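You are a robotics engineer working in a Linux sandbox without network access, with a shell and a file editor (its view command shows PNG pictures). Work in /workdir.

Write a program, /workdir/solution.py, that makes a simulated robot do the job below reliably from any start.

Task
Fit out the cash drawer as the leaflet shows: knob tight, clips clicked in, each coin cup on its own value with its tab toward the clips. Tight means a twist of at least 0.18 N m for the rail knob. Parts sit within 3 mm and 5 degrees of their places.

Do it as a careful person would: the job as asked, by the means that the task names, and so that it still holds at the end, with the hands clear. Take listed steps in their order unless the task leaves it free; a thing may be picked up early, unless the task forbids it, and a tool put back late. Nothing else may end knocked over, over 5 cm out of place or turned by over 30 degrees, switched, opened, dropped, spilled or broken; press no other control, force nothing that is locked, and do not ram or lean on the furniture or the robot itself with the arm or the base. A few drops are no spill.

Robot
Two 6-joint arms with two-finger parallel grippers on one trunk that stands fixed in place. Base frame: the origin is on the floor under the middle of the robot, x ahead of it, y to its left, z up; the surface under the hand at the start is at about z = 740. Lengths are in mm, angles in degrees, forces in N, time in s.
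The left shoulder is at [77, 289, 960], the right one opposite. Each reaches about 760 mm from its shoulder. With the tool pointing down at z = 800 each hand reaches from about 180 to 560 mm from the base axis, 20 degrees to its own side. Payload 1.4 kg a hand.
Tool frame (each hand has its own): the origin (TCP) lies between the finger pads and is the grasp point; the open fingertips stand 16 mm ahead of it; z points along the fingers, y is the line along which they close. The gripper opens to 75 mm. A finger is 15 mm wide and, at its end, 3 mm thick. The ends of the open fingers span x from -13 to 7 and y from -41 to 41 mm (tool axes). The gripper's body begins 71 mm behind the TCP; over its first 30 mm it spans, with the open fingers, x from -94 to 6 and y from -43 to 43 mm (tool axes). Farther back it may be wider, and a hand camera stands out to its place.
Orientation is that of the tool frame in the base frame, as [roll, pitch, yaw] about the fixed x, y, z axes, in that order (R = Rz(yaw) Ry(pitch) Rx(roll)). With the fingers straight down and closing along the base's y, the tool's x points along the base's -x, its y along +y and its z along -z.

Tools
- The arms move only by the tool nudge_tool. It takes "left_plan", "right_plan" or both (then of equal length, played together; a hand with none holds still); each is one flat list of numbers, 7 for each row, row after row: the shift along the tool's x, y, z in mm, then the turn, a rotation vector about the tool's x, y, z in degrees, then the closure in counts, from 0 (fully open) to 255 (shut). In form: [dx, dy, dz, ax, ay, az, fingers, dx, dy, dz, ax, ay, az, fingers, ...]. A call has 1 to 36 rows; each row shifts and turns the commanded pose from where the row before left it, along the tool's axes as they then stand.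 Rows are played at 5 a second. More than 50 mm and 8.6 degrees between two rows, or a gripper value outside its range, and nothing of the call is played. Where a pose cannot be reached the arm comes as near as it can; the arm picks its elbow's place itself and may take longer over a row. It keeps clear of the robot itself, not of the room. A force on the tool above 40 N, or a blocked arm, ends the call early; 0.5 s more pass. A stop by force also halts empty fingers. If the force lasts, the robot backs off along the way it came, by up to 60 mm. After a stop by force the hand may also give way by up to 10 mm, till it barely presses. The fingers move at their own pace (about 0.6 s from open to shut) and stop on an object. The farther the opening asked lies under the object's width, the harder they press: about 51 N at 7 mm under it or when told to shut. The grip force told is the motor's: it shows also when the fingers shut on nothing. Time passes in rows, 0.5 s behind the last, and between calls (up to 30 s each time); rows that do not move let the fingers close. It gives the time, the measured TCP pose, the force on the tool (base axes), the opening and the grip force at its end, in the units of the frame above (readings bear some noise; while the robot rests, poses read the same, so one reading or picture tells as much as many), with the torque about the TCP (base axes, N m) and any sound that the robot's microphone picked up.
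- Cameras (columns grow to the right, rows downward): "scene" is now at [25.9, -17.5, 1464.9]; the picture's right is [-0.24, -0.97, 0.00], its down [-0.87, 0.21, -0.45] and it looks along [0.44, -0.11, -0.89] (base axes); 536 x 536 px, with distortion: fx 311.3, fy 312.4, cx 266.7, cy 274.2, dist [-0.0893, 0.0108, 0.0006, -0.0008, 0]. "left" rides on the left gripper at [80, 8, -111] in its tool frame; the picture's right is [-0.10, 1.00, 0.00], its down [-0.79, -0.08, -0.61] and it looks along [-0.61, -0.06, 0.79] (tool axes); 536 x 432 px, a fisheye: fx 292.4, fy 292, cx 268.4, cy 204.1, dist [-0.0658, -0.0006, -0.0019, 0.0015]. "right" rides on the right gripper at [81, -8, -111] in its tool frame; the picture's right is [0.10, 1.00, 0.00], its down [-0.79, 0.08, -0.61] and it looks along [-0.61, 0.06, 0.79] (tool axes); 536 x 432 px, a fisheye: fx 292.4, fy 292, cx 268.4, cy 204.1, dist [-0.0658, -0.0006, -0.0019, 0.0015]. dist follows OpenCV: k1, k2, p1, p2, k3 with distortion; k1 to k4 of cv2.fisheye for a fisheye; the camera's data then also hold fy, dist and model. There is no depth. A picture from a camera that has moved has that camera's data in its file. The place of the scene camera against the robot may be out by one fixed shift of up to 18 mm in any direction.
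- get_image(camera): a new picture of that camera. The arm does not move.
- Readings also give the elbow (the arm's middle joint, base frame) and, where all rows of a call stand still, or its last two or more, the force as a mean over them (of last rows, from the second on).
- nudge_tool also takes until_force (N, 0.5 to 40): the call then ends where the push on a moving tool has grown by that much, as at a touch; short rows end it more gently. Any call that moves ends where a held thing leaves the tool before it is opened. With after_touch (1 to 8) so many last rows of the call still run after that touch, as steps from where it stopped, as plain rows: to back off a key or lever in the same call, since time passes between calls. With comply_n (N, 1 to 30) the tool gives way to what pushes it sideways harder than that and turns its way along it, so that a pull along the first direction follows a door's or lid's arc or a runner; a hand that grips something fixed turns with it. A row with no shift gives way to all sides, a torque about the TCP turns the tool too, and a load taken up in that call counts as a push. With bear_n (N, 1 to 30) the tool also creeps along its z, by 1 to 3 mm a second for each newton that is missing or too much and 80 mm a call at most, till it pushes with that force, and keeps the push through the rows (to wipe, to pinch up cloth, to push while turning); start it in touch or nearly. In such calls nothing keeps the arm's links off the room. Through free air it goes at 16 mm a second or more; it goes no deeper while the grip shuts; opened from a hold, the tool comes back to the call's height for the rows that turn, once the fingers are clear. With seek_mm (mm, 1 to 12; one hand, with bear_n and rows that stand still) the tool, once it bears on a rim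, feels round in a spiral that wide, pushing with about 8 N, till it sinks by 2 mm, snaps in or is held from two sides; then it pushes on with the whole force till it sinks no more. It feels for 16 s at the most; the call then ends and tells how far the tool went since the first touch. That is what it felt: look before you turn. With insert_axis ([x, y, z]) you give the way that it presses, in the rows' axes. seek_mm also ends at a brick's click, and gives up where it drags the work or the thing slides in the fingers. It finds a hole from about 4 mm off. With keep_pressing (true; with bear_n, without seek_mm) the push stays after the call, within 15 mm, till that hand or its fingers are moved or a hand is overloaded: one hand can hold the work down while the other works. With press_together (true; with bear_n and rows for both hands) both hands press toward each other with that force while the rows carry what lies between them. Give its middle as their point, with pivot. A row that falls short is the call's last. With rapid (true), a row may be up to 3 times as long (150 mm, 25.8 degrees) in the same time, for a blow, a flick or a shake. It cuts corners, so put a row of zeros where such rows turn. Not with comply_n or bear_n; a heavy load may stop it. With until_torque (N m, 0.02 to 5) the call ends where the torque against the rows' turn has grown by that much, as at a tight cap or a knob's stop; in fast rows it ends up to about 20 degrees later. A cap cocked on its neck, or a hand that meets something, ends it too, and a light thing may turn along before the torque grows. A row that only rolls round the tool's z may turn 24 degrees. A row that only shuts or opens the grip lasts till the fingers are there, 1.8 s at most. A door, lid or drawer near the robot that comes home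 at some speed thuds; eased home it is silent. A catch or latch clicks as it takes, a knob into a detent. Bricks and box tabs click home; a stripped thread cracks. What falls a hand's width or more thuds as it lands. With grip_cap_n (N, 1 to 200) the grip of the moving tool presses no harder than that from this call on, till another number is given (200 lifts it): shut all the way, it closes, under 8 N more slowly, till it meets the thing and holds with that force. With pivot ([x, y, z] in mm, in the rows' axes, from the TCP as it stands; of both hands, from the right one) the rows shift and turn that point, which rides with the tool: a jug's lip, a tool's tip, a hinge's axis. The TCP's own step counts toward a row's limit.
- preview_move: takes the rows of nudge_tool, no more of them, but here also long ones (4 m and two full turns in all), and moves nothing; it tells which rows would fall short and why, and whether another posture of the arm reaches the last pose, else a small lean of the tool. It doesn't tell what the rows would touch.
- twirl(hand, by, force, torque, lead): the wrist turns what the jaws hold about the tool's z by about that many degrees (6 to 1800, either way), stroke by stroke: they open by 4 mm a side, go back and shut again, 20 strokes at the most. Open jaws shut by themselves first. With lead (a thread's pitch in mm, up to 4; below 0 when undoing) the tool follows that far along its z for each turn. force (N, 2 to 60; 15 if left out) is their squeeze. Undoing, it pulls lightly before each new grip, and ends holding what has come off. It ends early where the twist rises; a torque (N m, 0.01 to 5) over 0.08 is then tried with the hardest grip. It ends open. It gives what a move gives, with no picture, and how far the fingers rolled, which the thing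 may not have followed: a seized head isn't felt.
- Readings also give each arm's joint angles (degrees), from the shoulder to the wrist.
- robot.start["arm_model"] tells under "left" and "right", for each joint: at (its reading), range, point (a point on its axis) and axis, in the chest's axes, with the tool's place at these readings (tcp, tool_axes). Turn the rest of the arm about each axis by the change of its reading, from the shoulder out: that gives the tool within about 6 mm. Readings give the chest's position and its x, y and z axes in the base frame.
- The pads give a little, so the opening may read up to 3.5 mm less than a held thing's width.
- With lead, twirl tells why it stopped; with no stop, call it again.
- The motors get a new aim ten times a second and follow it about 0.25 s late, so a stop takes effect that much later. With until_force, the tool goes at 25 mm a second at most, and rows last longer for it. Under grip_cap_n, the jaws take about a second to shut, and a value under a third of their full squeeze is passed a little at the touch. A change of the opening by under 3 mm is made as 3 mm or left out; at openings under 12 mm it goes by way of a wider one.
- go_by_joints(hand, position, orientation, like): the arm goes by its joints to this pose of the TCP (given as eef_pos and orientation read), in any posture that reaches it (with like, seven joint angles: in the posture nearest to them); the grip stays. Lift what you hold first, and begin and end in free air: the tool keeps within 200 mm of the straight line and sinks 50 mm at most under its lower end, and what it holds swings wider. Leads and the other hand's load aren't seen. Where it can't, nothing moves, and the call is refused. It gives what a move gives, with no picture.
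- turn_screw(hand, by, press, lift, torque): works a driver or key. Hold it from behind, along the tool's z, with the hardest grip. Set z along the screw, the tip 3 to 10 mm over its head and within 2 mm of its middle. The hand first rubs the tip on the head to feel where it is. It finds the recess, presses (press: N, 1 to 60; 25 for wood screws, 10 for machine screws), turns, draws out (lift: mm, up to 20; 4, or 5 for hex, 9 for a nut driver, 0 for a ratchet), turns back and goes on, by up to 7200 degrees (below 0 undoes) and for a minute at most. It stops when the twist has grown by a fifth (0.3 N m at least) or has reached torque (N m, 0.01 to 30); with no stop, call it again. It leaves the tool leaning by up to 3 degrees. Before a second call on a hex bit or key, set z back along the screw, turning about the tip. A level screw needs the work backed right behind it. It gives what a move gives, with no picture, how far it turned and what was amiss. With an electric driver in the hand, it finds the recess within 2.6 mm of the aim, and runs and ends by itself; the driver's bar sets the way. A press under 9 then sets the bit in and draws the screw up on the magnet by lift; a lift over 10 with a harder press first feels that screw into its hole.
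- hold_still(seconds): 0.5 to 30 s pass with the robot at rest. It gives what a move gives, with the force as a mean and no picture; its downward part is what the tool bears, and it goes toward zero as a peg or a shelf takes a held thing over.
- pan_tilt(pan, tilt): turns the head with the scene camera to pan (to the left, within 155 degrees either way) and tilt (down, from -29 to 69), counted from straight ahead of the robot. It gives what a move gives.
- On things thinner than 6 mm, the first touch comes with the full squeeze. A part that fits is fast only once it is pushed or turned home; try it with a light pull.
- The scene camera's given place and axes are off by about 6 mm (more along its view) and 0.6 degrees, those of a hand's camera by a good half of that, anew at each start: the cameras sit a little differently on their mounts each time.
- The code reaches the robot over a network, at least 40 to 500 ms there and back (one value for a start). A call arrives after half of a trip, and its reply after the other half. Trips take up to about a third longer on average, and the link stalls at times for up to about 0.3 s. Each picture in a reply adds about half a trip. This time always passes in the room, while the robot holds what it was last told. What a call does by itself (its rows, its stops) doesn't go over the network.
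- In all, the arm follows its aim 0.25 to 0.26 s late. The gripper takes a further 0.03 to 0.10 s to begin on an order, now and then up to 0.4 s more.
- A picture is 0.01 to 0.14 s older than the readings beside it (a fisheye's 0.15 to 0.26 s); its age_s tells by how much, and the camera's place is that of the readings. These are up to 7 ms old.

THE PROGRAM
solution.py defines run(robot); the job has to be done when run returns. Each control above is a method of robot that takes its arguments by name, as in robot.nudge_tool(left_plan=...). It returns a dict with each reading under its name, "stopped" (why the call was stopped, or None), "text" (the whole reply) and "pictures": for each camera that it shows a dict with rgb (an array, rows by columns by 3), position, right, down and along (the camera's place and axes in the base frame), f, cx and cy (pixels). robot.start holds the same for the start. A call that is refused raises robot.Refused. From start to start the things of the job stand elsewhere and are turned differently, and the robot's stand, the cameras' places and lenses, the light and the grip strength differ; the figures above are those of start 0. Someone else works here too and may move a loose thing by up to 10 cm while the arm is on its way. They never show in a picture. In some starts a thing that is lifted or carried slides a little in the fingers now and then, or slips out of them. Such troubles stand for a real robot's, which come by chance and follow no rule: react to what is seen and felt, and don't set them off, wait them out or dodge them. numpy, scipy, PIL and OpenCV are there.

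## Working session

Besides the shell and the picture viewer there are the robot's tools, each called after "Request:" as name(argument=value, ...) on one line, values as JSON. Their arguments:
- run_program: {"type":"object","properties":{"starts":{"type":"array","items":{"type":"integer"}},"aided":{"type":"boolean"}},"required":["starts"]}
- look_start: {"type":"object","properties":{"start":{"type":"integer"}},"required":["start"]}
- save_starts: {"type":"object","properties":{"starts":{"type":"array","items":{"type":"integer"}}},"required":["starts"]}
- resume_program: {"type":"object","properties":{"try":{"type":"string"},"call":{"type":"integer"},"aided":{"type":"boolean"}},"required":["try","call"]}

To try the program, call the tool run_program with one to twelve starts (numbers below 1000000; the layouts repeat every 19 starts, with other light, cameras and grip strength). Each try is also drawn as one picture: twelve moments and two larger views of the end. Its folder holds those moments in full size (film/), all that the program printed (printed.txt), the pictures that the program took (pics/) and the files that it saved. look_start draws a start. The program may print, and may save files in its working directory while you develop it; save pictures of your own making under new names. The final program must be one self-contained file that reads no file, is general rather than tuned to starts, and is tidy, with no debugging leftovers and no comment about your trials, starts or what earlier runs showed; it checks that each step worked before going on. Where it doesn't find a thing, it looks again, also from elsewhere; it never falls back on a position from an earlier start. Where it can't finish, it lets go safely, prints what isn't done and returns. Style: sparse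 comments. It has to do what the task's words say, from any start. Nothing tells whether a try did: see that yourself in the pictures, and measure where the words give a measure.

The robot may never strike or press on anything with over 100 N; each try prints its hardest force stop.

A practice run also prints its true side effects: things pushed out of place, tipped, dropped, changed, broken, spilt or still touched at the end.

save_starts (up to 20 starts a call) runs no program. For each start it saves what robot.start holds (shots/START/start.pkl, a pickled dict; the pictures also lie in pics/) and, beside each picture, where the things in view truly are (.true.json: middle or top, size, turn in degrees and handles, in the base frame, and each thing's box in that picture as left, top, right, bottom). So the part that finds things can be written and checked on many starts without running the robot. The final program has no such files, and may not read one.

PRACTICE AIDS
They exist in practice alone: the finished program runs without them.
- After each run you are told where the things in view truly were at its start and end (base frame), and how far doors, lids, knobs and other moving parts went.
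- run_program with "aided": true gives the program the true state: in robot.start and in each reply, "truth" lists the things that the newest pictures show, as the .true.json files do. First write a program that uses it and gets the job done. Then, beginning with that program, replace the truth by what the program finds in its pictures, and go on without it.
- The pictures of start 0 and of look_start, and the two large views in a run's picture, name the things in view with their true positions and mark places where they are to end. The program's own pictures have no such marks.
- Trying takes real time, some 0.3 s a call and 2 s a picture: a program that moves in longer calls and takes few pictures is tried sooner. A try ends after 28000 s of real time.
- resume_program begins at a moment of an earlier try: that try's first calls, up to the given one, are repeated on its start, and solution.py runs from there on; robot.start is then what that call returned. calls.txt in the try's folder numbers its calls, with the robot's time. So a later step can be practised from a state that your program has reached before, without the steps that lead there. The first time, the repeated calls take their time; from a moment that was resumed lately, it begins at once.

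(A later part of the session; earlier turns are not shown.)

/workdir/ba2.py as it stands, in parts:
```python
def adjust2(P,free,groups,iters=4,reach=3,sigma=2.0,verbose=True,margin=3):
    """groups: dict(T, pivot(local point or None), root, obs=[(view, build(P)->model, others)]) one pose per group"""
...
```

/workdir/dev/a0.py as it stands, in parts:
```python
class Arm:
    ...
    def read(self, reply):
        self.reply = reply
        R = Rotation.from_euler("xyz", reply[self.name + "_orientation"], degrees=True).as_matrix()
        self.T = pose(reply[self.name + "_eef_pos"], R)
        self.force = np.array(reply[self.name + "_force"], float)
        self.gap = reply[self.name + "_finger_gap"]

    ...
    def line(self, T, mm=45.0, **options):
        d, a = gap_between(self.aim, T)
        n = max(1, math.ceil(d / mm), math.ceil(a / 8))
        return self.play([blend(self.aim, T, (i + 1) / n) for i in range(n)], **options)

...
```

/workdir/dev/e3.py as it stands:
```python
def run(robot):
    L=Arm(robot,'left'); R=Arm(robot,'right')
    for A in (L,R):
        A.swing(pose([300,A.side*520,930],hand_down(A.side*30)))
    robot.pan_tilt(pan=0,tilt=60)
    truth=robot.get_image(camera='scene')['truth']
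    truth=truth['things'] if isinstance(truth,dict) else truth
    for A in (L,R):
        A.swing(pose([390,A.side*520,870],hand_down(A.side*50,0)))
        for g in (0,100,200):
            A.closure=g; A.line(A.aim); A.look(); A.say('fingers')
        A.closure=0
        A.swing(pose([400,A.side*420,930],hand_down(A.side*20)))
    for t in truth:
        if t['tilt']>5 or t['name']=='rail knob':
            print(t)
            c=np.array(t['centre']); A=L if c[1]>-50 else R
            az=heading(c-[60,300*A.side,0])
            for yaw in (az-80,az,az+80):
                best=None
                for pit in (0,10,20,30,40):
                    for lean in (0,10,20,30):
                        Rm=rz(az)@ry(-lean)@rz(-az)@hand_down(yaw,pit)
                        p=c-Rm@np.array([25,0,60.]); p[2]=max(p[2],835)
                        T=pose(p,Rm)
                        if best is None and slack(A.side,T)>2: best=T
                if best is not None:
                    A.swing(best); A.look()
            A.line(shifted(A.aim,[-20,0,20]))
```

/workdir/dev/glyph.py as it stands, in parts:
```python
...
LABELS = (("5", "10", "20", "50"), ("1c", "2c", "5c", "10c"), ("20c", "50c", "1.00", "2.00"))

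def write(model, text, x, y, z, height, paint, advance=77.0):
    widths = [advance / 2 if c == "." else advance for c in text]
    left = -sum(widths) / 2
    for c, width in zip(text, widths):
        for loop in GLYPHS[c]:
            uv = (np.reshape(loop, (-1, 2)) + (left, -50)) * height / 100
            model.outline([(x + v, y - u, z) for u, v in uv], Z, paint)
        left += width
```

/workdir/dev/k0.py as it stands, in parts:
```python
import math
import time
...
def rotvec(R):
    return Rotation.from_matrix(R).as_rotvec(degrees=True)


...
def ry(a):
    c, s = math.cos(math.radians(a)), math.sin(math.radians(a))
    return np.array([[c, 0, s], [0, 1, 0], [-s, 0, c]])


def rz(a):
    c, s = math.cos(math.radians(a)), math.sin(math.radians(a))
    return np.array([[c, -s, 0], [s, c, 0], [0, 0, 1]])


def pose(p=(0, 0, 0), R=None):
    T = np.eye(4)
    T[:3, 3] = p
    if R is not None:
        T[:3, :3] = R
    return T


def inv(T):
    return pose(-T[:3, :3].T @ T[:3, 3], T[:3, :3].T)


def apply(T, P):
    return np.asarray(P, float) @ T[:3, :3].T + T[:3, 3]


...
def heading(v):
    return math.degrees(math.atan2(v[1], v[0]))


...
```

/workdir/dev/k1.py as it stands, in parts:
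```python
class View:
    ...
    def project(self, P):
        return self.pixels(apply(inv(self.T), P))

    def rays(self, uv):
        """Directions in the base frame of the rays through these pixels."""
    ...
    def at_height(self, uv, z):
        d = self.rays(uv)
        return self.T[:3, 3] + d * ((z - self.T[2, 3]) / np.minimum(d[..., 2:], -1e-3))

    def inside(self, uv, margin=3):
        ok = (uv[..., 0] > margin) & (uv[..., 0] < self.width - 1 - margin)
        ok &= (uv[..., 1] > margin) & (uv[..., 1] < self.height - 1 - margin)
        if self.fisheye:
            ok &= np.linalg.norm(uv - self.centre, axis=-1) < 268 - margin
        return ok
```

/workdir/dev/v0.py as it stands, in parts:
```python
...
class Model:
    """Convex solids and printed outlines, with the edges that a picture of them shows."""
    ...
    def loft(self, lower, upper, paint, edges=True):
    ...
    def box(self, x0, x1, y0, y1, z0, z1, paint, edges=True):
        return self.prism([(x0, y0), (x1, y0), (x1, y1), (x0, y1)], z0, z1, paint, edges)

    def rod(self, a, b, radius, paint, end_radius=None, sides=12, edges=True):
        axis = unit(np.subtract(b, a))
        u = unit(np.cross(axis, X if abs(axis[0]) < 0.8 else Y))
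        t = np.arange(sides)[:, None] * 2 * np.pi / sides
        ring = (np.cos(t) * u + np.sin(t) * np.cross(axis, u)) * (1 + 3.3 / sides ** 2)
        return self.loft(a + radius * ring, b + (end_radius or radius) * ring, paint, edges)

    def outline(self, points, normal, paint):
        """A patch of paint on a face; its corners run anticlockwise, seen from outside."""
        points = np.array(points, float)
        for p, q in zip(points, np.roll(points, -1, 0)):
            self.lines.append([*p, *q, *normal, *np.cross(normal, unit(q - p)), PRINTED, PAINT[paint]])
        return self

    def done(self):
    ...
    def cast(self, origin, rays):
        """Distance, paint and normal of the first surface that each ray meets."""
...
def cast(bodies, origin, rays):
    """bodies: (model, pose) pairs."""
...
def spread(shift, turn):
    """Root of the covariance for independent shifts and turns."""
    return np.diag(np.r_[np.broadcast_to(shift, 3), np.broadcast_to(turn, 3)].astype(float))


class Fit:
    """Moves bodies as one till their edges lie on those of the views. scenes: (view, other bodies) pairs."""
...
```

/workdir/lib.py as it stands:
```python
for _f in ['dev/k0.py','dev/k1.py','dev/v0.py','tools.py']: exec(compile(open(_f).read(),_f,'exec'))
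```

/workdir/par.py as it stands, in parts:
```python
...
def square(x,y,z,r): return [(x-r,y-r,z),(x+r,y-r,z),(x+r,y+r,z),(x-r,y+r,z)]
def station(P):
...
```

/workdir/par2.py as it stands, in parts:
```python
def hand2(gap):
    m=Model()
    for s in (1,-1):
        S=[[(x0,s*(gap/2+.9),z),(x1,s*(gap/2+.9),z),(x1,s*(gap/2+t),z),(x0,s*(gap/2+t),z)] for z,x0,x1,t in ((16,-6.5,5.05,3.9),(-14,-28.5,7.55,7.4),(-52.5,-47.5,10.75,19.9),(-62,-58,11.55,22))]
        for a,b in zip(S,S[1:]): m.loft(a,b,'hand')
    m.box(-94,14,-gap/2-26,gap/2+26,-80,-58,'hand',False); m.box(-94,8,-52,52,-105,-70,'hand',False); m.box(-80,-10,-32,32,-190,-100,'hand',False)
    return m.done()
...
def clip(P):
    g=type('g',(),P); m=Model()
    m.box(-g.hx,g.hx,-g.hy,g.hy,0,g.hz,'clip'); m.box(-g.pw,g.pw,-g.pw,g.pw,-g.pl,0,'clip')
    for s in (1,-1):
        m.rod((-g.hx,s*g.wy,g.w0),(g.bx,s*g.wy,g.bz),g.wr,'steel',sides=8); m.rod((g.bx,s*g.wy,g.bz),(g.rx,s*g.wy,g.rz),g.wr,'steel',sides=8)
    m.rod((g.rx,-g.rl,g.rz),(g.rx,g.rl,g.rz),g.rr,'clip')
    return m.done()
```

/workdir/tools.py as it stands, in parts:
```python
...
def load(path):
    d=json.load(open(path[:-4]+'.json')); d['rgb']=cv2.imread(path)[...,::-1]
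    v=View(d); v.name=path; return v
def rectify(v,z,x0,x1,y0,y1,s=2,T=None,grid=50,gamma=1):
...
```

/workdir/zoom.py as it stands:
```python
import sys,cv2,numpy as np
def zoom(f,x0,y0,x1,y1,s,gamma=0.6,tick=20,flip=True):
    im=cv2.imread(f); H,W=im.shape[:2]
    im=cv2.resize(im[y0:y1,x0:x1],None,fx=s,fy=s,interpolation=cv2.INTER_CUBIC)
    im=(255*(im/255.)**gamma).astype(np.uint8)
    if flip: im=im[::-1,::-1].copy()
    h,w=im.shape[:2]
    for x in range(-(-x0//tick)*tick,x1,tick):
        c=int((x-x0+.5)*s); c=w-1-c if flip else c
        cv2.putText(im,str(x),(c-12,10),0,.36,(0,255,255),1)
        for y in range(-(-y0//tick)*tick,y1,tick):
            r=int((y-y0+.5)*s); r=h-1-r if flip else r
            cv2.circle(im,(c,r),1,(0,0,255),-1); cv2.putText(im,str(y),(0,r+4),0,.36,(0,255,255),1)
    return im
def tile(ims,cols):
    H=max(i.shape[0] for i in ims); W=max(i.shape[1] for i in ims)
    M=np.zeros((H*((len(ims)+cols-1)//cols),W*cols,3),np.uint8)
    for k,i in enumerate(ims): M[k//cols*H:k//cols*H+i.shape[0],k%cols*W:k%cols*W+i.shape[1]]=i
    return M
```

View /workdir/v/a.png

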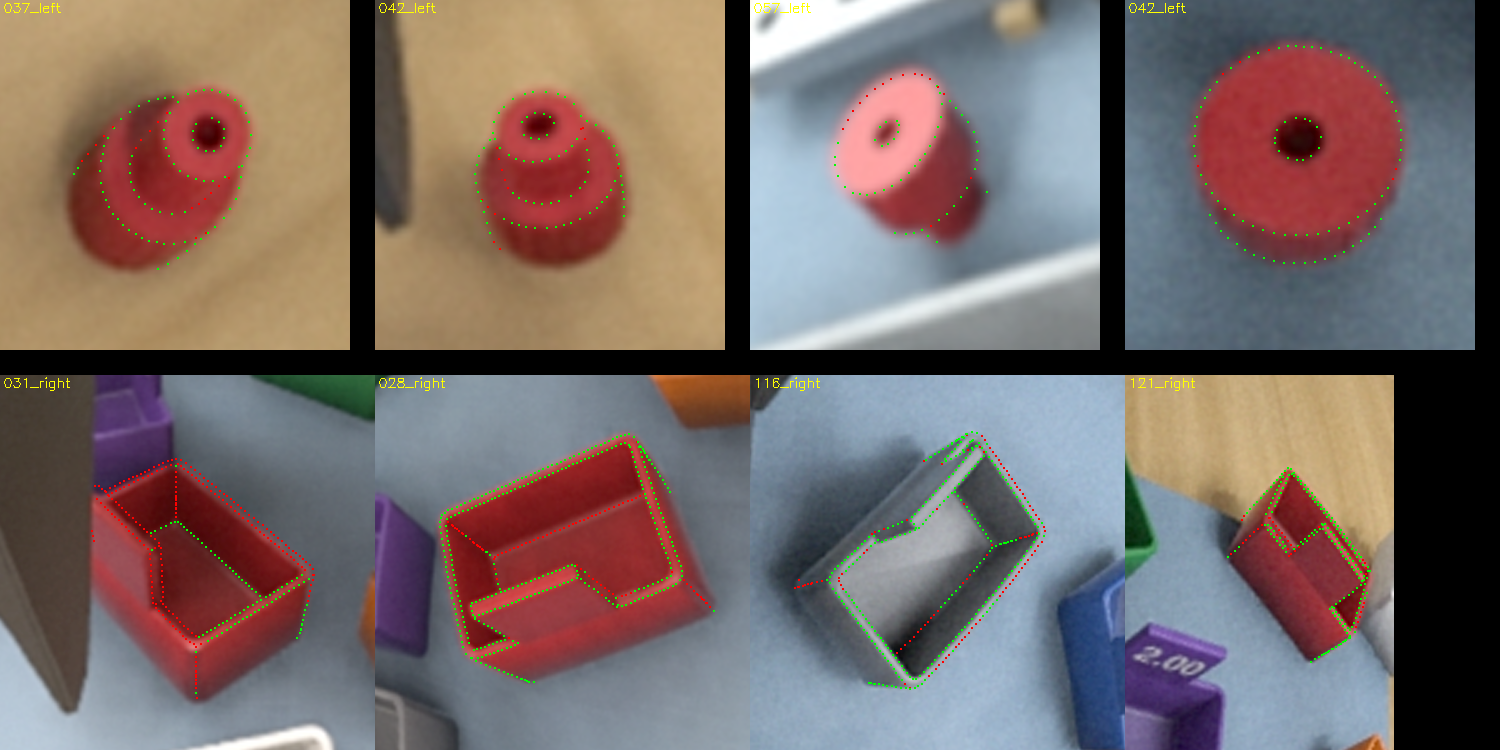

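```bash
cd /workdir
cat > t.py <<'E'
exec(open('lib.py').read()); exec(open('par.py').read()); exec(open('ba2.py').read()); exec(open('par2.py').read())
P=pickle.load(open('P4.pkl','rb')); P['bH']=1; S=station(P); H=hand2(75); D=pickle.load(open('D.pkl','rb'))
def V(run,i,side):
    f=f'runs/{run}/pics/{i:03d}_{side}.png'; v=load(f); v.T=D[f]['T']; return v,[(H,v.T@inv(D[f]['mount'])),(S,np.eye(4))]
PB=dict(x0=123.5,x1=146,y0=196.5,y1=360,H=47.5,s=5.3,cx=135,cy=278,p=44,sx=62,sl=4,sy0=381,sy1=419,sH=8,sc=0)
def holder(P):
    g=type('g',(),P); m=Model().box(g.x0,g.x1,g.y0,g.y1,0,g.H,'wood')
    for k in (-1.5,-.5,.5,1.5): m.outline(square(g.cx,g.cy+k*g.p,g.H,g.s),Z,'hole')
    for s in (1,-1): m.box(g.sc+s*g.sx-g.sl,g.sc+s*g.sx+g.sl,g.sy0,g.sy1,0,g.sH,'wood')
    return m.done()
vs=[V('006_start10',i,'left') for i in (34,37,39,43,45,48,52,54,57)]+[V('004_start12',i,'left') for i in (14,17,19,21,24,29)]
ims=[rectify(v,8,-160,160,360,440,2,grid=20)[:, :] for v,o in (vs[1],vs[2],vs[8],vs[9],vs[10],vs[12],vs[13])]
G=dict(T=np.eye(4),root=spread(.01,.001),obs=[(v,holder,o) for v,o in vs])
for r in (5,4,3): PB=adjust2(PB,'x0 x1 y0 y1 H s cx cy p'.split(),[G],3,r,verbose=r<4)
cv2.imwrite('v/a.png',tile(ims,7))
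R=[(375,260),(325,260),(475,410),(425,360),(425,360),(475,410),(325,360),(475,360),(425,310),(425,260),(425,460),(425,410),(375,460),(375,310),(425,410),(425,410),(325,360),(325,360),(375,360)]
ims=[]
for k in range(19):
    v=load(f'shots/{k}/pics/000_scene.png')
    T=pose([R[k][0],R[k][1]-400,754])
    im=rectify(v,-14,100,600,-400,400,0.4,T,grid=100,gamma=.8); cv2.putText(im,str(k),(25,40),0,.7,(0,255,255),2); ims.append(im)
cv2.imwrite('v/b.png',tile(ims,5))
E
python t.py
```

```text
support [0.47] x0=123.52(0.04) x1=147.49(0.08) y0=195.78(0.11) y1=359.51(0.11) H=46.96(0.06) s=5.93(0.03) cx=135.59(0.06) cy=278.01(0.07) p=44.04(0.06)
```

View /workdir/v/a.png

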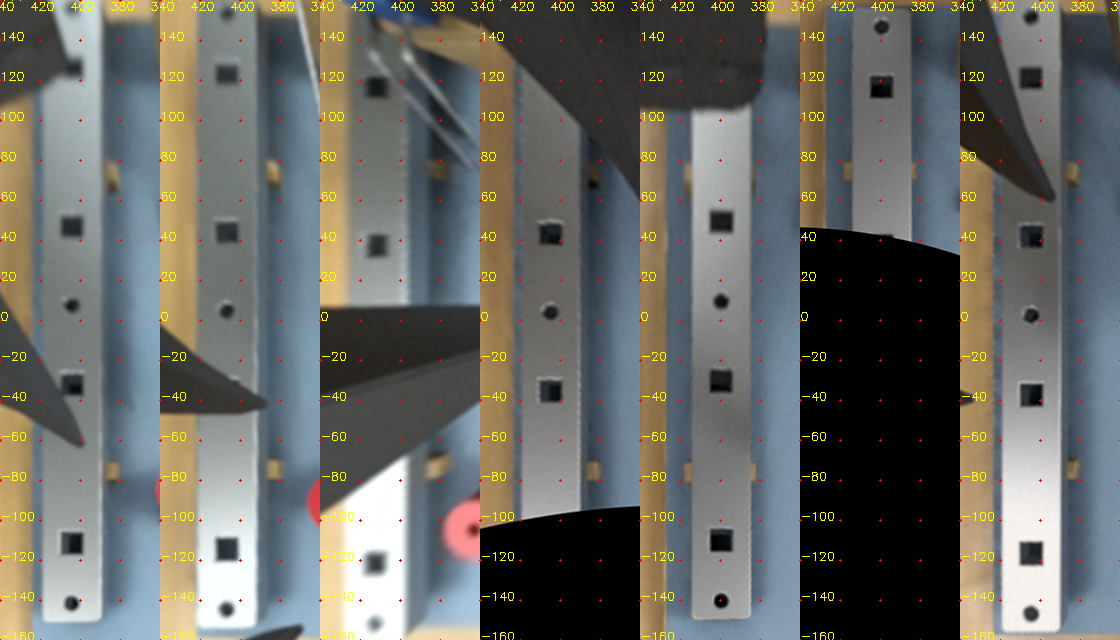

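View /workdir/v/b.png

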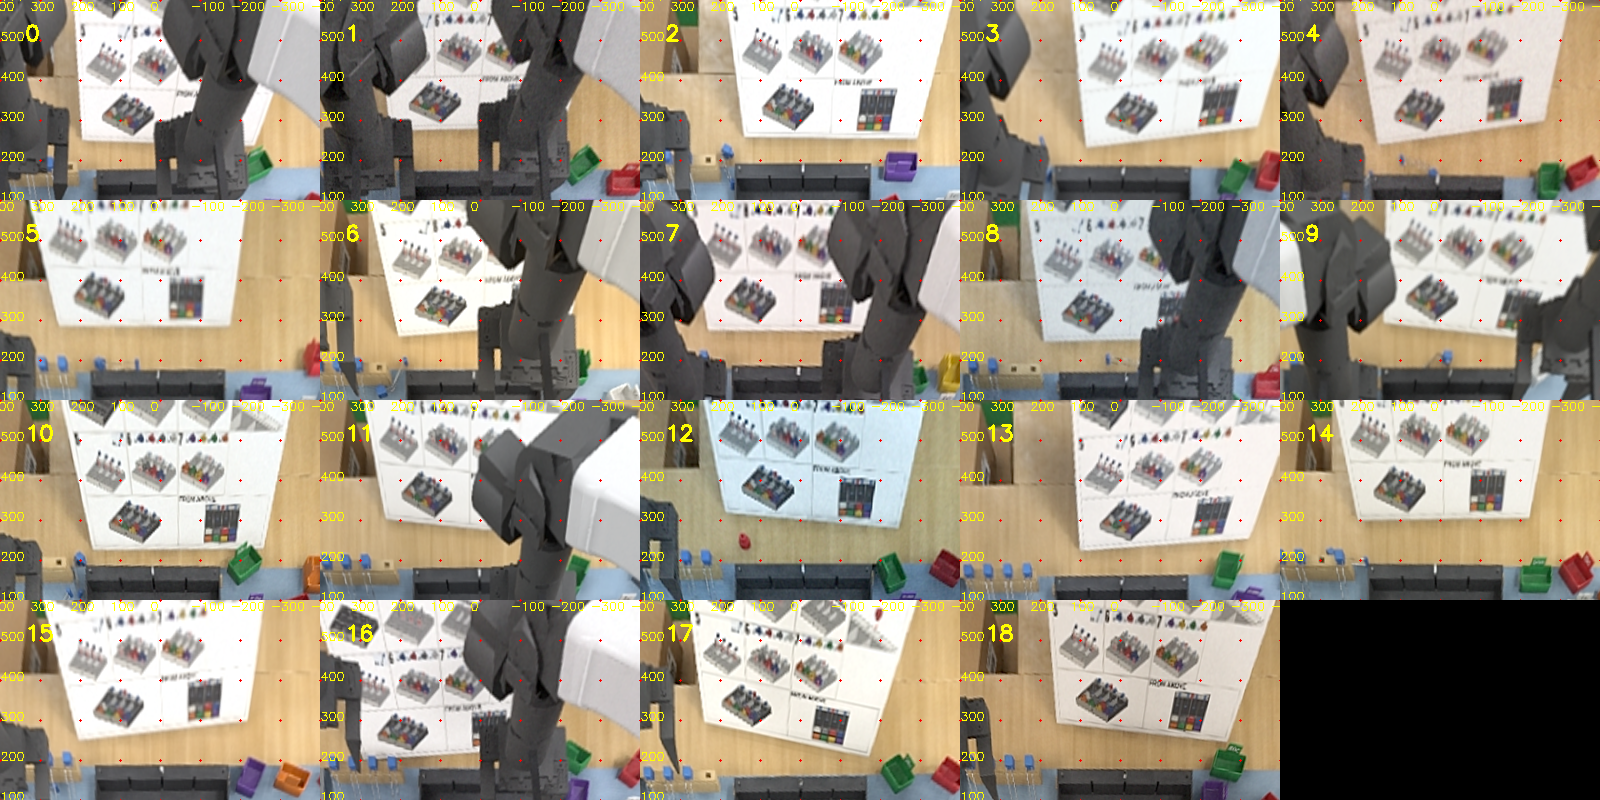

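```bash
cd /workdir && cat > dev/m0.py <<'E'


# The station's frame lies on the mat under the drawer, with x toward the clips and y to the left.
TABLE, FLOOR, LEDGE, RAIL_TOP, RAIL_X, STUD_TOP = -14.0, 4.3, 43.3, 53.3, 114.5, 63.1
MAT = (-162.5, 162.5, -427.5, 421.0)
COLUMNS = (112.5, 37.5, -37.5, -112.5)
HOLDER_SOCKETS = (212, 256, 300, 344)
CUP_ROWS = ((-52.3, ("white", "grey", "red", "blue")), (-103.4, ("orange", "green", "yellow", "purple")))


def circle(x, y, z, r):
    return [(x + r * math.cos(a), y + r * math.sin(a), z) for a in np.arange(12) * math.pi / 6]


def square(x, y, z, r):
    return [(x - r, y - r, z), (x + r, y - r, z), (x + r, y + r, z), (x - r, y + r, z)]


def make_board():
    m = Model().box(-230, 480, -720, 720, -40, TABLE, "table", False)
    m.box(*MAT, -1, 0, "mat").box(*MAT, TABLE, -1, "wood", False)
    for s in (1, -1):
        m.box(-10.7, 10.7, s * 154.6, s * 162.6, 0, 7.3, "wood")
        for x, out in ((-136.3, -1), (132.7, 1)):
            m.box(x, x + 8 * out, s * 132.8, s * 162.6, 0, 7.3, "wood")
            m.box(x, x - 21.8 * out, s * 154.6, s * 162.6, 0, 7.3, "wood")
        m.box(s * 70, s * 80, 382, 418, 0, 8, "wood")
        for y in (215, 255, 295):
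            for x in (-129.7, -39.5):
                m.box(x - 5.7, x + 5.7, y + s * 2.5, y + s * 8.8, 0, 10.5, "wood")
    m.box(-144.3, -136.3, -10.7, 10.7, 0, 7.3, "wood").box(123.5, 147.5, 196, 360, 0, 47, "wood")
    for y in HOLDER_SOCKETS:
        m.outline(square(135.5, y, 47, 5.9), Z, "hole")
    return m.done()


def make_drawer():
    m = Model().box(-128, 131.9, -153.8, 153.8, 0, FLOOR, "drawer").box(-135.5, -128, -153.4, 153.4, 0, 45.1, "front")
    m.box(-27.7, -25.1, -150.1, 150.1, FLOOR, 37.3, "drawer").box(104.2, 131.9, -150.1, 150.1, FLOOR, LEDGE, "drawer")
    m.box(-78.9, -76.9, -150.1, 150.1, FLOOR, 11.1, "drawer")
    for s in (1, -1):
        m.box(-128, 131.9, s * 150.1, s * 153.8, FLOOR, LEDGE, "drawer")
        for y0, y1 in ((2.7, 72.3), (77.7, 150.1)):
            m.box(-25.1, -19, s * y0, s * y1, FLOOR, 37.3, "drawer").box(98.2, 104.2, s * y0, s * y1, FLOOR, LEDGE, "drawer")
        m.rod((RAIL_X, s * 141, LEDGE), (RAIL_X, s * 141, 51.8), 2.3, "steel")
    for y in (-75, 0, 75):
        m.box(-128, -27.7, y - 1, y + 1, FLOOR, 11.1, "drawer")
    m.rod((RAIL_X, 0, LEDGE), (RAIL_X, 0, STUD_TOP), 3, "steel")
    for row, x in zip(LABELS, (0.3, -52.2, -103.3)):
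        for text, y in zip(row, COLUMNS):
            write(m, text, x, y, FLOOR, {3: 15.4, 4: 13.1}.get(len(text), 18.45), "print")
    return m.done()


def make_rail():
    m = Model().box(-149.6, 149.6, -13.9, 13.9, 0, 10, "steel")
    for x in COLUMNS:
        m.outline(square(x, 0, 10, 5.2), Z, "hole").outline(square(x, 0, 0, 5.2)[::-1], -Z, "hole")
    for x in (-140.9, 0, 140.9):
        m.outline(circle(x, 0, 10, 3.4), Z, "hole").outline(circle(x, 0, 0, 3.4)[::-1], -Z, "hole")
    return m.done()


def make_knob():
    m = Model().rod((0, 0, 0), (0, 0, 12.3), 7.8, "knob", 16).rod((0, 0, 12.3), (0, 0, 25.8), 13, "knob", 20)
    return m.outline(circle(0, 0, 25.8, 3), Z, "hole").outline(circle(0, 0, 0, 3)[::-1], -Z, "hole").done()


def make_clip():
    m = Model().box(-10.6, 10.6, -8.45, 8.45, 0.6, 17.4, "clip").box(-4.85, 4.85, -4.85, 4.85, -8, 0.6, "clip")
    for y in (6, -6):
        m.rod((-10.6, y, 10.3), (-26.1, y, 10.3), 0.95, "steel", 8).rod((-26.1, y, 10.3), (-78.3, y, -40), 0.95, "steel", 8)
    return m.rod((-78.3, -10.4, -40), (-78.3, 10.4, -40), 4.95, "clip").done()


def make_cup(paint):
    def ring(inset, r, z):
        return [(sx * (23.05 - inset - r) + r * math.cos(a), sy * (35.2 - inset - r) + r * math.sin(a), z)
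                for k, (sx, sy) in enumerate(((1, 1), (-1, 1), (-1, -1), (1, -1)))
                for a in np.radians(90 * k + np.array([0, 45, 90]))]

    m = Model().loft(ring(3.5, 1.4, 0), ring(3.3, 1.4, 4), paint)
    lower, upper = (ring(1, 3, 0), ring(3.5, 1.4, 0)), (ring(0, 3, 29.5), ring(2.5, 1.4, 29.5))
    for k in range(12):
        m.loft(*([outer[k - 1], outer[k], inner[k], inner[k - 1]] for outer, inner in (lower, upper)), paint)
    return m.box(19.6, 23.15, -15.8, 15.8, 29.5, 51.5, paint).done()


def make_leaflet():
    foot = np.array([(0, -210, 0), (0, 210, 0), (3, 210, 0), (3, -210, 0)], float)
    return Model().loft(foot, foot + (LEAFLET_BACK, 0, LEAFLET_UP), "paper").done()


FINGER = ((16, -6.5, 5.05, 3.9), (-14, -28.5, 7.55, 7.4), (-52.5, -47.5, 10.75, 19.9), (-62, -58, 11.55, 22))


@functools.cache
def make_hand(gap):
    m = Model()
    for s in (1, -1):
        cuts = [[(x, s * (gap / 2 + y), z) for x, y in ((x0, 0.9), (x1, 0.9), (x1, t), (x0, t))] for z, x0, x1, t in FINGER]
        for lower, upper in zip(cuts, cuts[1:]):
            m.loft(lower, upper, "hand")
    m.box(-94, 14, -gap / 2 - 26, gap / 2 + 26, -80, -57, "hand", False).box(-94, 8, -54, 54, -105, -70, "hand", False)
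    return m.box(-80, -8, -36, 36, -230, -100, "hand", False).done()


LEAFLET_BACK, LEAFLET_UP = 150, 257
BOARD, DRAWER, LEAFLET = make_board(), make_drawer(), make_leaflet()
HERE = np.eye(4)
E
sed -i 's/def rod(self, a, b, radius, paint, end_radius=None, sides=12, edges=True):/def rod(self, a, b, radius, paint, sides=12):/; s/return self.loft(a + radius \* ring, b + (end_radius or radius) \* ring, paint, edges)/return self.loft(a + radius * ring, b + radius * ring, paint)/' dev/v0.py
sed -i 's/def write(model, text, x, y, z, height, paint, advance=77.0):/def write(model, text, x, y, z, height, paint):/; s/widths = \[advance \/ 2 if c == "." else advance for c in text\]/widths = [39.15 if c == "." else 78.3 for c in text]/' dev/glyph.py
sed -i 's/^import math$/import functools\nimport math/' dev/k0.py
cat > lib.py <<'E'
import os as _os
for _f in ['dev/k0.py','dev/k1.py','dev/v0.py','dev/glyph.py','dev/m0.py','dev/p0.py','dev/c0.py','dev/g0.py','tools.py']:
    if _os.path.exists(_f): exec(compile(open(_f).read(),_f,'exec'))
RAILS=[(375,260),(325,260),(475,410),(425,360),(425,360),(475,410),(325,360),(475,360),(425,310),(425,260),(425,460),(425,410),(375,460),(375,310),(425,410),(425,410),(325,360),(325,360),(375,360)]
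def origin(k): return np.array([RAILS[k%19][0],RAILS[k%19][1]-400,754.])
E
cat > t.py <<'E'
exec(open('lib.py').read()); exec(open('ba2.py').read())
D=pickle.load(open('D.pkl','rb'))
def leaf(P):
    foot = np.array([(0, -P['w'], 0), (0, P['w'], 0), (3, P['w'], 0), (3, -P['w'], 0)], float)
    return Model().loft(foot, foot + (P['b'], 0, P['u']), "paper").done()
v=load('runs/006_start10/pics/005_scene.png')
f=Fit([(v,[])],[(BOARD,pose(origin(10))),(DRAWER,pose(origin(10)))],v.T[:3,3],spread(12,.6)); print(f.support,f.root@f.z)
v.T=inv(f.T)@v.T
a=v.at_height(np.array([[192,218.],[331,218]]),-14); print(a,np.linalg.norm(a[0]-a[1]))
d=v.rays(np.array([[181,108.5],[341,109.5]]))
t=(a[:,1]-v.T[1,3])/d[:,1]; top=v.T[:3,3]+d*t[:,None]; print(top-a,np.linalg.norm(top-a,axis=1))
P=dict(w=np.linalg.norm(a[0]-a[1])/2,b=(top-a)[:,0].mean(),u=(top-a)[:,2].mean())
obs=[(v,leaf,[(BOARD,HERE)])]
for i in (43,45,48,52,54,37):
    n=f'runs/006_start10/pics/{i:03d}_left.png'; w=load(n); w.T=D[n]['T']; obs.append((w,leaf,[(make_hand(75),w.T@inv(D[n]['mount'])),(BOARD,HERE),(DRAWER,HERE)]))
G=dict(T=pose(a.mean(0),rz(heading(a[0]-a[1])-90)),root=spread((5,5,.01),(.01,.01,2)),obs=obs)
for r in (10,6,4): P=adjust2(P,['w','b','u'],[G],3,r,sigma=10)
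print(G['T'])
E
python t.py
```

```text
0.6718650726326876 [ 8.05 -6.89 14.32  1.22  0.46  0.48]
[[ 216.96  153.52  -14.  ]
 [ 221.36 -271.02  -14.  ]] 424.5561050571512
[[144.6    0.   264.34]
 [168.79   0.   251.4 ]] [301.31 302.81]
support [0.57] w=209.98(0.29) b=141.43(0.69) u=266.19(0.48)
support [0.58] w=209.99(0.28) b=141.85(0.69) u=265.91(0.48)
support [0.58] w=210.03(0.28) b=142.26(0.68) u=265.62(0.48)
[[  1.    -0.02   0.   219.53]
 [  0.02   1.    -0.   -58.83]
 [  0.     0.     1.   -13.98]
 [  0.     0.     0.     1.  ]]
```

```bash
cd /workdir && sed -i 's/^LEAFLET_BACK, LEAFLET_UP = 150, 257\n//; s/foot + (LEAFLET_BACK, 0, LEAFLET_UP)/foot + (142, 0, 266)/; /^LEAFLET_BACK/d' dev/m0.py && cat > dev/p0.py <<'E'


def plan_view(view, T, z, xs, ys):
    """The picture as it lies on the plane z of the frame T."""
    grid = np.stack(np.meshgrid(xs, ys, indexing="ij") + (np.full((len(xs), len(ys)), z),), -1)
    uv = view.project(apply(T, grid)).astype(np.float32)
    return cv2.remap(view.smooth, uv, None, cv2.INTER_LINEAR, borderMode=cv2.BORDER_REPLICATE)


def find_station(view, height):
    """Fit of the board and the drawer to a picture of the scene camera; height is the mat's, roughly."""
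    def features(rgb):
        logs = np.log(np.asarray(rgb, np.float32) + 8)
        return np.stack([np.clip(logs[..., 2] - logs[..., 0], -0.8, 0.6), 0.6 * logs[..., 1]], -1)

    xs, ys = np.arange(-200, 201, 8.0), np.arange(-470, 471, 8.0)
    x, y = np.meshgrid(xs, ys, indexing="ij")
    paint = np.where((np.abs(x) < MAT[1]) & (y > MAT[2]) & (y < MAT[3]), PAINT["mat"], PAINT["table"])
    paint[(np.abs(x) < 133) & (np.abs(y) < 154)] = PAINT["drawer"]
    pattern, found = features(COLOURS[paint]), []
    for yaw in range(-40, 41, 5):
        T = pose((430, 0, height), rz(yaw))
        picture = features(plan_view(view, T, 0, np.arange(-480, 481, 8.0), np.arange(-790, 791, 8.0)))
        _, score, _, (column, row) = cv2.minMaxLoc(cv2.matchTemplate(picture, pattern, cv2.TM_CCOEFF_NORMED))
        found.append((score, T @ pose((8 * row - 280, 8 * column - 320, 0))))
    fits = []
    for _, T in sorted(found, key=lambda f: -f[0])[:2]:
        for root in (spread((9, 9, 14), (0.7, 0.7, 2.5)), spread((4, 4, 8), 0.6)):
            fit = Fit([(view, [])], [(BOARD, T), (DRAWER, T)], T[:3, 3], root)
            T = fit.T
        fits.append(fit)
    return max(fits, key=lambda f: f.support)
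E
cat > t.py <<'E'
exec(open('lib.py').read())
out={}
for k in range(19):
    v=load(f'shots/{k}/pics/000_scene.png'); t=time.time(); f=find_station(v,754)
    print(k,round(f.support,2),f.T[:3,3]-origin(k),rotvec(f.T[:3,:3]),round(time.time()-t,1)); out[k]=inv(f.T)@v.T
pickle.dump(out,open('sceneT.pkl','wb'))
E
python t.py
```

```text
0 0.6 [-6.55  3.28 17.21] [0.64 0.57 0.79] 0.3
1 0.46 [-7.92 10.35 18.63] [0.69 0.3  0.6 ] 0.3
2 0.66 [-5.7  -5.65 18.92] [ 0.14  0.37 -0.06] 0.3
3 0.6 [-7.1  -1.88 21.46] [1.26 0.01 0.33] 0.3
4 0.58 [-15.07  10.41   3.34] [ 1.1   0.77 -0.12] 0.3
5 0.62 [-13.38   3.96  13.43] [0.34 0.21 0.43] 0.3
6 0.48 [-4.77 16.92 19.13] [0.96 0.88 0.47] 0.4
7 0.59 [-1.71  6.86 10.18] [1.05 0.69 0.21] 0.3
8 0.6 [-14.26  -5.94  10.76] [ 0.24  0.58 -0.04] 0.3
9 0.57 [-9.86 -6.11 19.67] [0.81 0.95 0.15] 0.3
10 0.65 [ 0.88 11.27 12.08] [1.37 0.58 0.58] 0.3
11 0.58 [1.35 0.02 5.8 ] [0.73 0.47 0.55] 0.3
12 0.64 [  2.34 -13.17  23.82] [0.32 0.15 0.1 ] 0.4
13 0.64 [-15.51   3.54   9.35] [0.66 1.   0.9 ] 0.3
14 0.65 [ 1.53 10.23 14.61] [0.88 0.4  0.03] 0.3
15 0.62 [ 7.46 -4.63  7.85] [0.47 0.39 0.41] 0.2
16 0.44 [  6.88 -10.12   4.21] [0.95 0.11 0.34] 0.2
17 0.52 [-9.52  0.5   3.16] [0.44 0.45 0.87] 0.2
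18 0.66 [-5.04 -6.81 15.3 ] [1.2  0.4  0.25] 0.3
```

```bash
cd /workdir && cat >> tools.py <<'E'
def truth_of(k):
    seen={}
    for f in sorted(glob.glob(f'shots/{k%19}/pics/*.true.json')):
        for t in json.load(open(f))['things']: seen[t['name'],tuple(t['centre'])]=t
    return list(seen.values())
E
cat > t.py <<'E'
exec(open('lib.py').read())
ST=pickle.load(open('sceneT.pkl','rb')); D=pickle.load(open('D.pkl','rb'))
cupm=make_cup('red'); knob=make_knob(); clip=make_clip()
def plot(): 
    im=np.full((560,760,3),255,np.uint8)
    for a in np.arange(-2,2.6,.5):
        cv2.line(im,(int(280+a*180),0),(int(280+a*180),559),(200,200,200)); cv2.putText(im,str(a),(int(280+a*180),12),0,.4,(0,0,0)); cv2.line(im,(0,int(220-a*150)),(759,int(220-a*150)),(200,200,200)); cv2.putText(im,str(a),(0,int(220-a*150)),0,.4,(0,0,0))
    return im
ims=[plot(),plot()]
def do(v,bodies,im,tag):
    uv=np.stack(np.meshgrid(np.arange(0,v.width,1.),np.arange(0,v.height,1.)),-1).reshape(-1,2)
    ok=v.inside(uv); d,p,n=cast(bodies,v.T[:3,3],v.rays(uv)); p[~ok]=0; p=p.reshape(v.height,v.width)
    soft=cv2.GaussianBlur(v.smooth,(0,0),.7)
    er=lambda m:cv2.erode(m.astype(np.uint8),np.ones((3,3)))>0
    med={k:np.median(soft[er(p==PAINT[k])],0) for k in ('mat','table','drawer','hand','front') if er(p==PAINT[k]).sum()>50}
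    if 'mat' not in med: return
    g=np.array(PAINTS['mat'])/med['mat']
    if tag: print(tag,med['mat'].round(),*[(k,(c*g).round().tolist()) for k,c in med.items() if k!='mat'])
    for k,nn in (('mat',150),('table',100),('red',900),('knob',100),('clip',150),('drawer',50)):
        c=soft[er(p==PAINT[k])]*g
        if len(c)==0: continue
        c=c[np.random.randint(0,len(c),nn)]
        f=np.log(c+10); 
        for a,b,col in zip(f[:,0]-f[:,1],f[:,2]-f[:,1],c):
            cv2.circle(im,(int(280+a*180),int(220-b*150)),1,[int(min(255,x)) for x in col[::-1]],-1)
for k in range(19):
    v=load(f'shots/{k}/pics/000_scene.png'); v.T=ST[k]; B=[(BOARD,HERE),(DRAWER,HERE)]
    for t in truth_of(k):
        c=np.array(t['centre'])-origin(k)
        if t['tilt']>3: continue
        if t['name']=='coin cup': B.append((cupm,pose(c-(0,0,26),rz(t['yaw']+90))))
        if t['name']=='rail knob': B.append((knob,pose(c-(0,0,13))))
        if t['name']=='note clip': B.append((clip,pose((135.4,c[1],47.7),ry(-2))))
    do(v,B,ims[0],str(k))
for n,d in list(D.items())[::2]:
    k=int(n.split('start')[1].split('/')[0]); v=load(n); v.T=d['T']; B=[(BOARD,HERE),(DRAWER,HERE),(make_hand(75),v.T@inv(d['mount']))]
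    for t in truth_of(k):
        c=np.array(t['centre'])-origin(k)
        if t['tilt']>3: continue
        if t['name']=='coin cup': B.append((cupm,pose(c-(0,0,26),rz(t['yaw']+90))))
        if t['name']=='rail knob': B.append((knob,pose(c-(0,0,13))))
        if t['name']=='note clip': B.append((clip,pose((135.4,c[1],47.7),ry(-2))))
    do(v,B,ims[1],n[-22:] if np.random.rand()<.4 else None)
cv2.imwrite('v/a.png',tile(ims,2))
E
python t.py
```

```text
0 [103. 117. 134.] ('table', [186.0, 173.0, 135.0]) ('drawer', [67.0, 74.0, 83.0]) ('front', [161.0, 177.0, 195.0])
1 [79. 88. 99.] ('table', [205.0, 205.0, 157.0]) ('drawer', [73.0, 83.0, 96.0]) ('front', [113.0, 126.0, 140.0])
2 [116. 139. 163.] ('table', [181.0, 162.0, 124.0]) ('drawer', [57.0, 63.0, 72.0]) ('front', [123.0, 136.0, 148.0])
3 [104. 121. 138.] ('table', [206.0, 187.0, 144.0]) ('drawer', [58.0, 65.0, 74.0]) ('front', [128.0, 141.0, 152.0])
4 [100. 107. 119.] ('table', [205.0, 191.0, 147.0]) ('drawer', [58.0, 66.0, 76.0]) ('front', [127.0, 142.0, 156.0])
5 [114. 135. 151.] ('table', [186.0, 167.0, 125.0]) ('drawer', [57.0, 62.0, 72.0]) ('front', [129.0, 141.0, 153.0])
6 [104. 116. 119.] ('table', [173.0, 171.0, 141.0]) ('drawer', [64.0, 71.0, 83.0]) ('front', [101.0, 110.0, 122.0])
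7 [ 88.  98. 111.] ('table', [246.0, 224.0, 170.0]) ('drawer', [59.0, 65.0, 76.0]) ('front', [148.0, 162.0, 176.0])
8 [ 87. 107. 128.] ('table', [187.0, 189.0, 148.0]) ('drawer', [60.0, 67.0, 78.0]) ('front', [148.0, 165.0, 182.0])
9 [ 89. 103. 108.] ('table', [220.0, 203.0, 161.0]) ('drawer', [52.0, 58.0, 70.0]) ('front', [159.0, 180.0, 206.0])
10 [101. 118. 135.] ('table', [197.0, 178.0, 134.0]) ('drawer', [62.0, 68.0, 76.0]) ('front', [134.0, 147.0, 157.0])
11 [ 99. 115. 131.] ('table', [202.0, 195.0, 147.0]) ('drawer', [51.0, 57.0, 64.0]) ('front', [123.0, 136.0, 146.0])
12 [ 83. 114. 142.] ('table', [190.0, 171.0, 127.0]) ('drawer', [56.0, 63.0, 72.0]) ('front', [132.0, 146.0, 157.0])
13 [106. 124. 143.] ('table', [193.0, 176.0, 137.0]) ('drawer', [55.0, 61.0, 70.0]) ('front', [136.0, 149.0, 162.0])
14 [102. 121. 132.] ('table', [212.0, 188.0, 140.0]) ('drawer', [57.0, 63.0, 71.0]) ('front', [129.0, 140.0, 152.0])
15 [117. 135. 153.] ('table', [191.0, 171.0, 130.0]) ('drawer', [59.0, 64.0, 73.0]) ('front', [127.0, 136.0, 147.0])
16 [ 95. 107. 121.] ('table', [167.0, 178.0, 142.0]) ('drawer', [57.0, 64.0, 74.0]) ('front', [82.0, 93.0, 103.0])
17 [106. 120. 132.] ('table', [194.0, 180.0, 148.0]) ('drawer', [59.0, 67.0, 77.0]) ('front', [99.0, 110.0, 119.0])
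18 [ 94. 104. 111.] ('table', [194.0, 178.0, 135.0]) ('drawer', [52.0, 57.0, 66.0]) ('front', [128.0, 139.0, 150.0])
rt12/pics/002_left.png [ 94. 108. 123.] ('table', [203.0, 181.0, 132.0]) ('drawer', [68.0, 75.0, 84.0]) ('hand', [61.0, 66.0, 72.0]) ('front', [251.0, 272.0, 293.0])
rt12/pics/007_left.png [ 86.  98. 111.] ('table', [201.0, 180.0, 134.0]) ('drawer', [31.0, 35.0, 41.0]) ('hand', [51.0, 54.0, 57.0]) ('front', [132.0, 145.0, 155.0])
rt12/pics/017_left.png [109. 123. 132.] ('table', [178.0, 163.0, 127.0]) ('drawer', [32.0, 37.0, 45.0]) ('hand', [53.0, 58.0, 66.0])
rt12/pics/037_left.png [ 99. 116. 133.] ('table', [188.0, 165.0, 120.0]) ('drawer', [66.0, 71.0, 79.0]) ('hand', [51.0, 54.0, 57.0])
rt12/pics/042_left.png [ 90. 106. 120.] ('table', [196.0, 171.0, 128.0]) ('drawer', [88.0, 95.0, 107.0]) ('hand', [64.0, 65.0, 69.0])
rt12/pics/047_left.png [71. 83. 96.] ('table', [228.0, 200.0, 146.0]) ('drawer', [82.0, 89.0, 100.0]) ('hand', [72.0, 74.0, 76.0])
rt12/pics/052_left.png [ 82.  96. 110.] ('table', [223.0, 197.0, 140.0]) ('drawer', [69.0, 75.0, 84.0]) ('hand', [63.0, 67.0, 72.0])
t12/pics/114_right.png [121. 145. 169.] ('table', [184.0, 160.0, 115.0]) ('drawer', [36.0, 39.0, 44.0]) ('hand', [41.0, 43.0, 47.0]) ('front', [150.0, 158.0, 166.0])
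t12/pics/123_right.png [108. 130. 151.] ('table', [166.0, 143.0, 105.0]) ('drawer', [55.0, 59.0, 66.0]) ('hand', [50.0, 52.0, 54.0]) ('front', [42.0, 44.0, 45.0])
t12/pics/138_right.png [127. 153. 178.] ('table', [178.0, 156.0, 113.0]) ('drawer', [22.0, 25.0, 30.0]) ('hand', [37.0, 38.0, 40.0])
rt10/pics/045_left.png [113. 136. 153.] ('table', [174.0, 158.0, 123.0]) ('drawer', [74.0, 80.0, 89.0]) ('hand', [54.0, 57.0, 61.0])
rt10/pics/052_left.png [ 80.  98. 111.] ('table', [222.0, 206.0, 160.0]) ('drawer', [40.0, 46.0, 54.0]) ('hand', [60.0, 65.0, 67.0]) ('front', [78.0, 82.0, 84.0])
rt10/pics/057_left.png [117. 140. 158.] ('table', [192.0, 171.0, 131.0]) ('drawer', [66.0, 72.0, 81.0]) ('hand', [65.0, 70.0, 75.0])
rt6/pics/039_right.png [120. 138. 157.] ('table', [208.0, 183.0, 135.0]) ('drawer', [30.0, 33.0, 40.0]) ('hand', [54.0, 56.0, 56.0]) ('front', [85.0, 91.0, 95.0])
art6/pics/045_left.png [69. 83. 93.] ('table', [243.0, 218.0, 161.0]) ('drawer', [42.0, 48.0, 56.0]) ('hand', [72.0, 79.0, 87.0]) ('front', [81.0, 87.0, 90.0])
```

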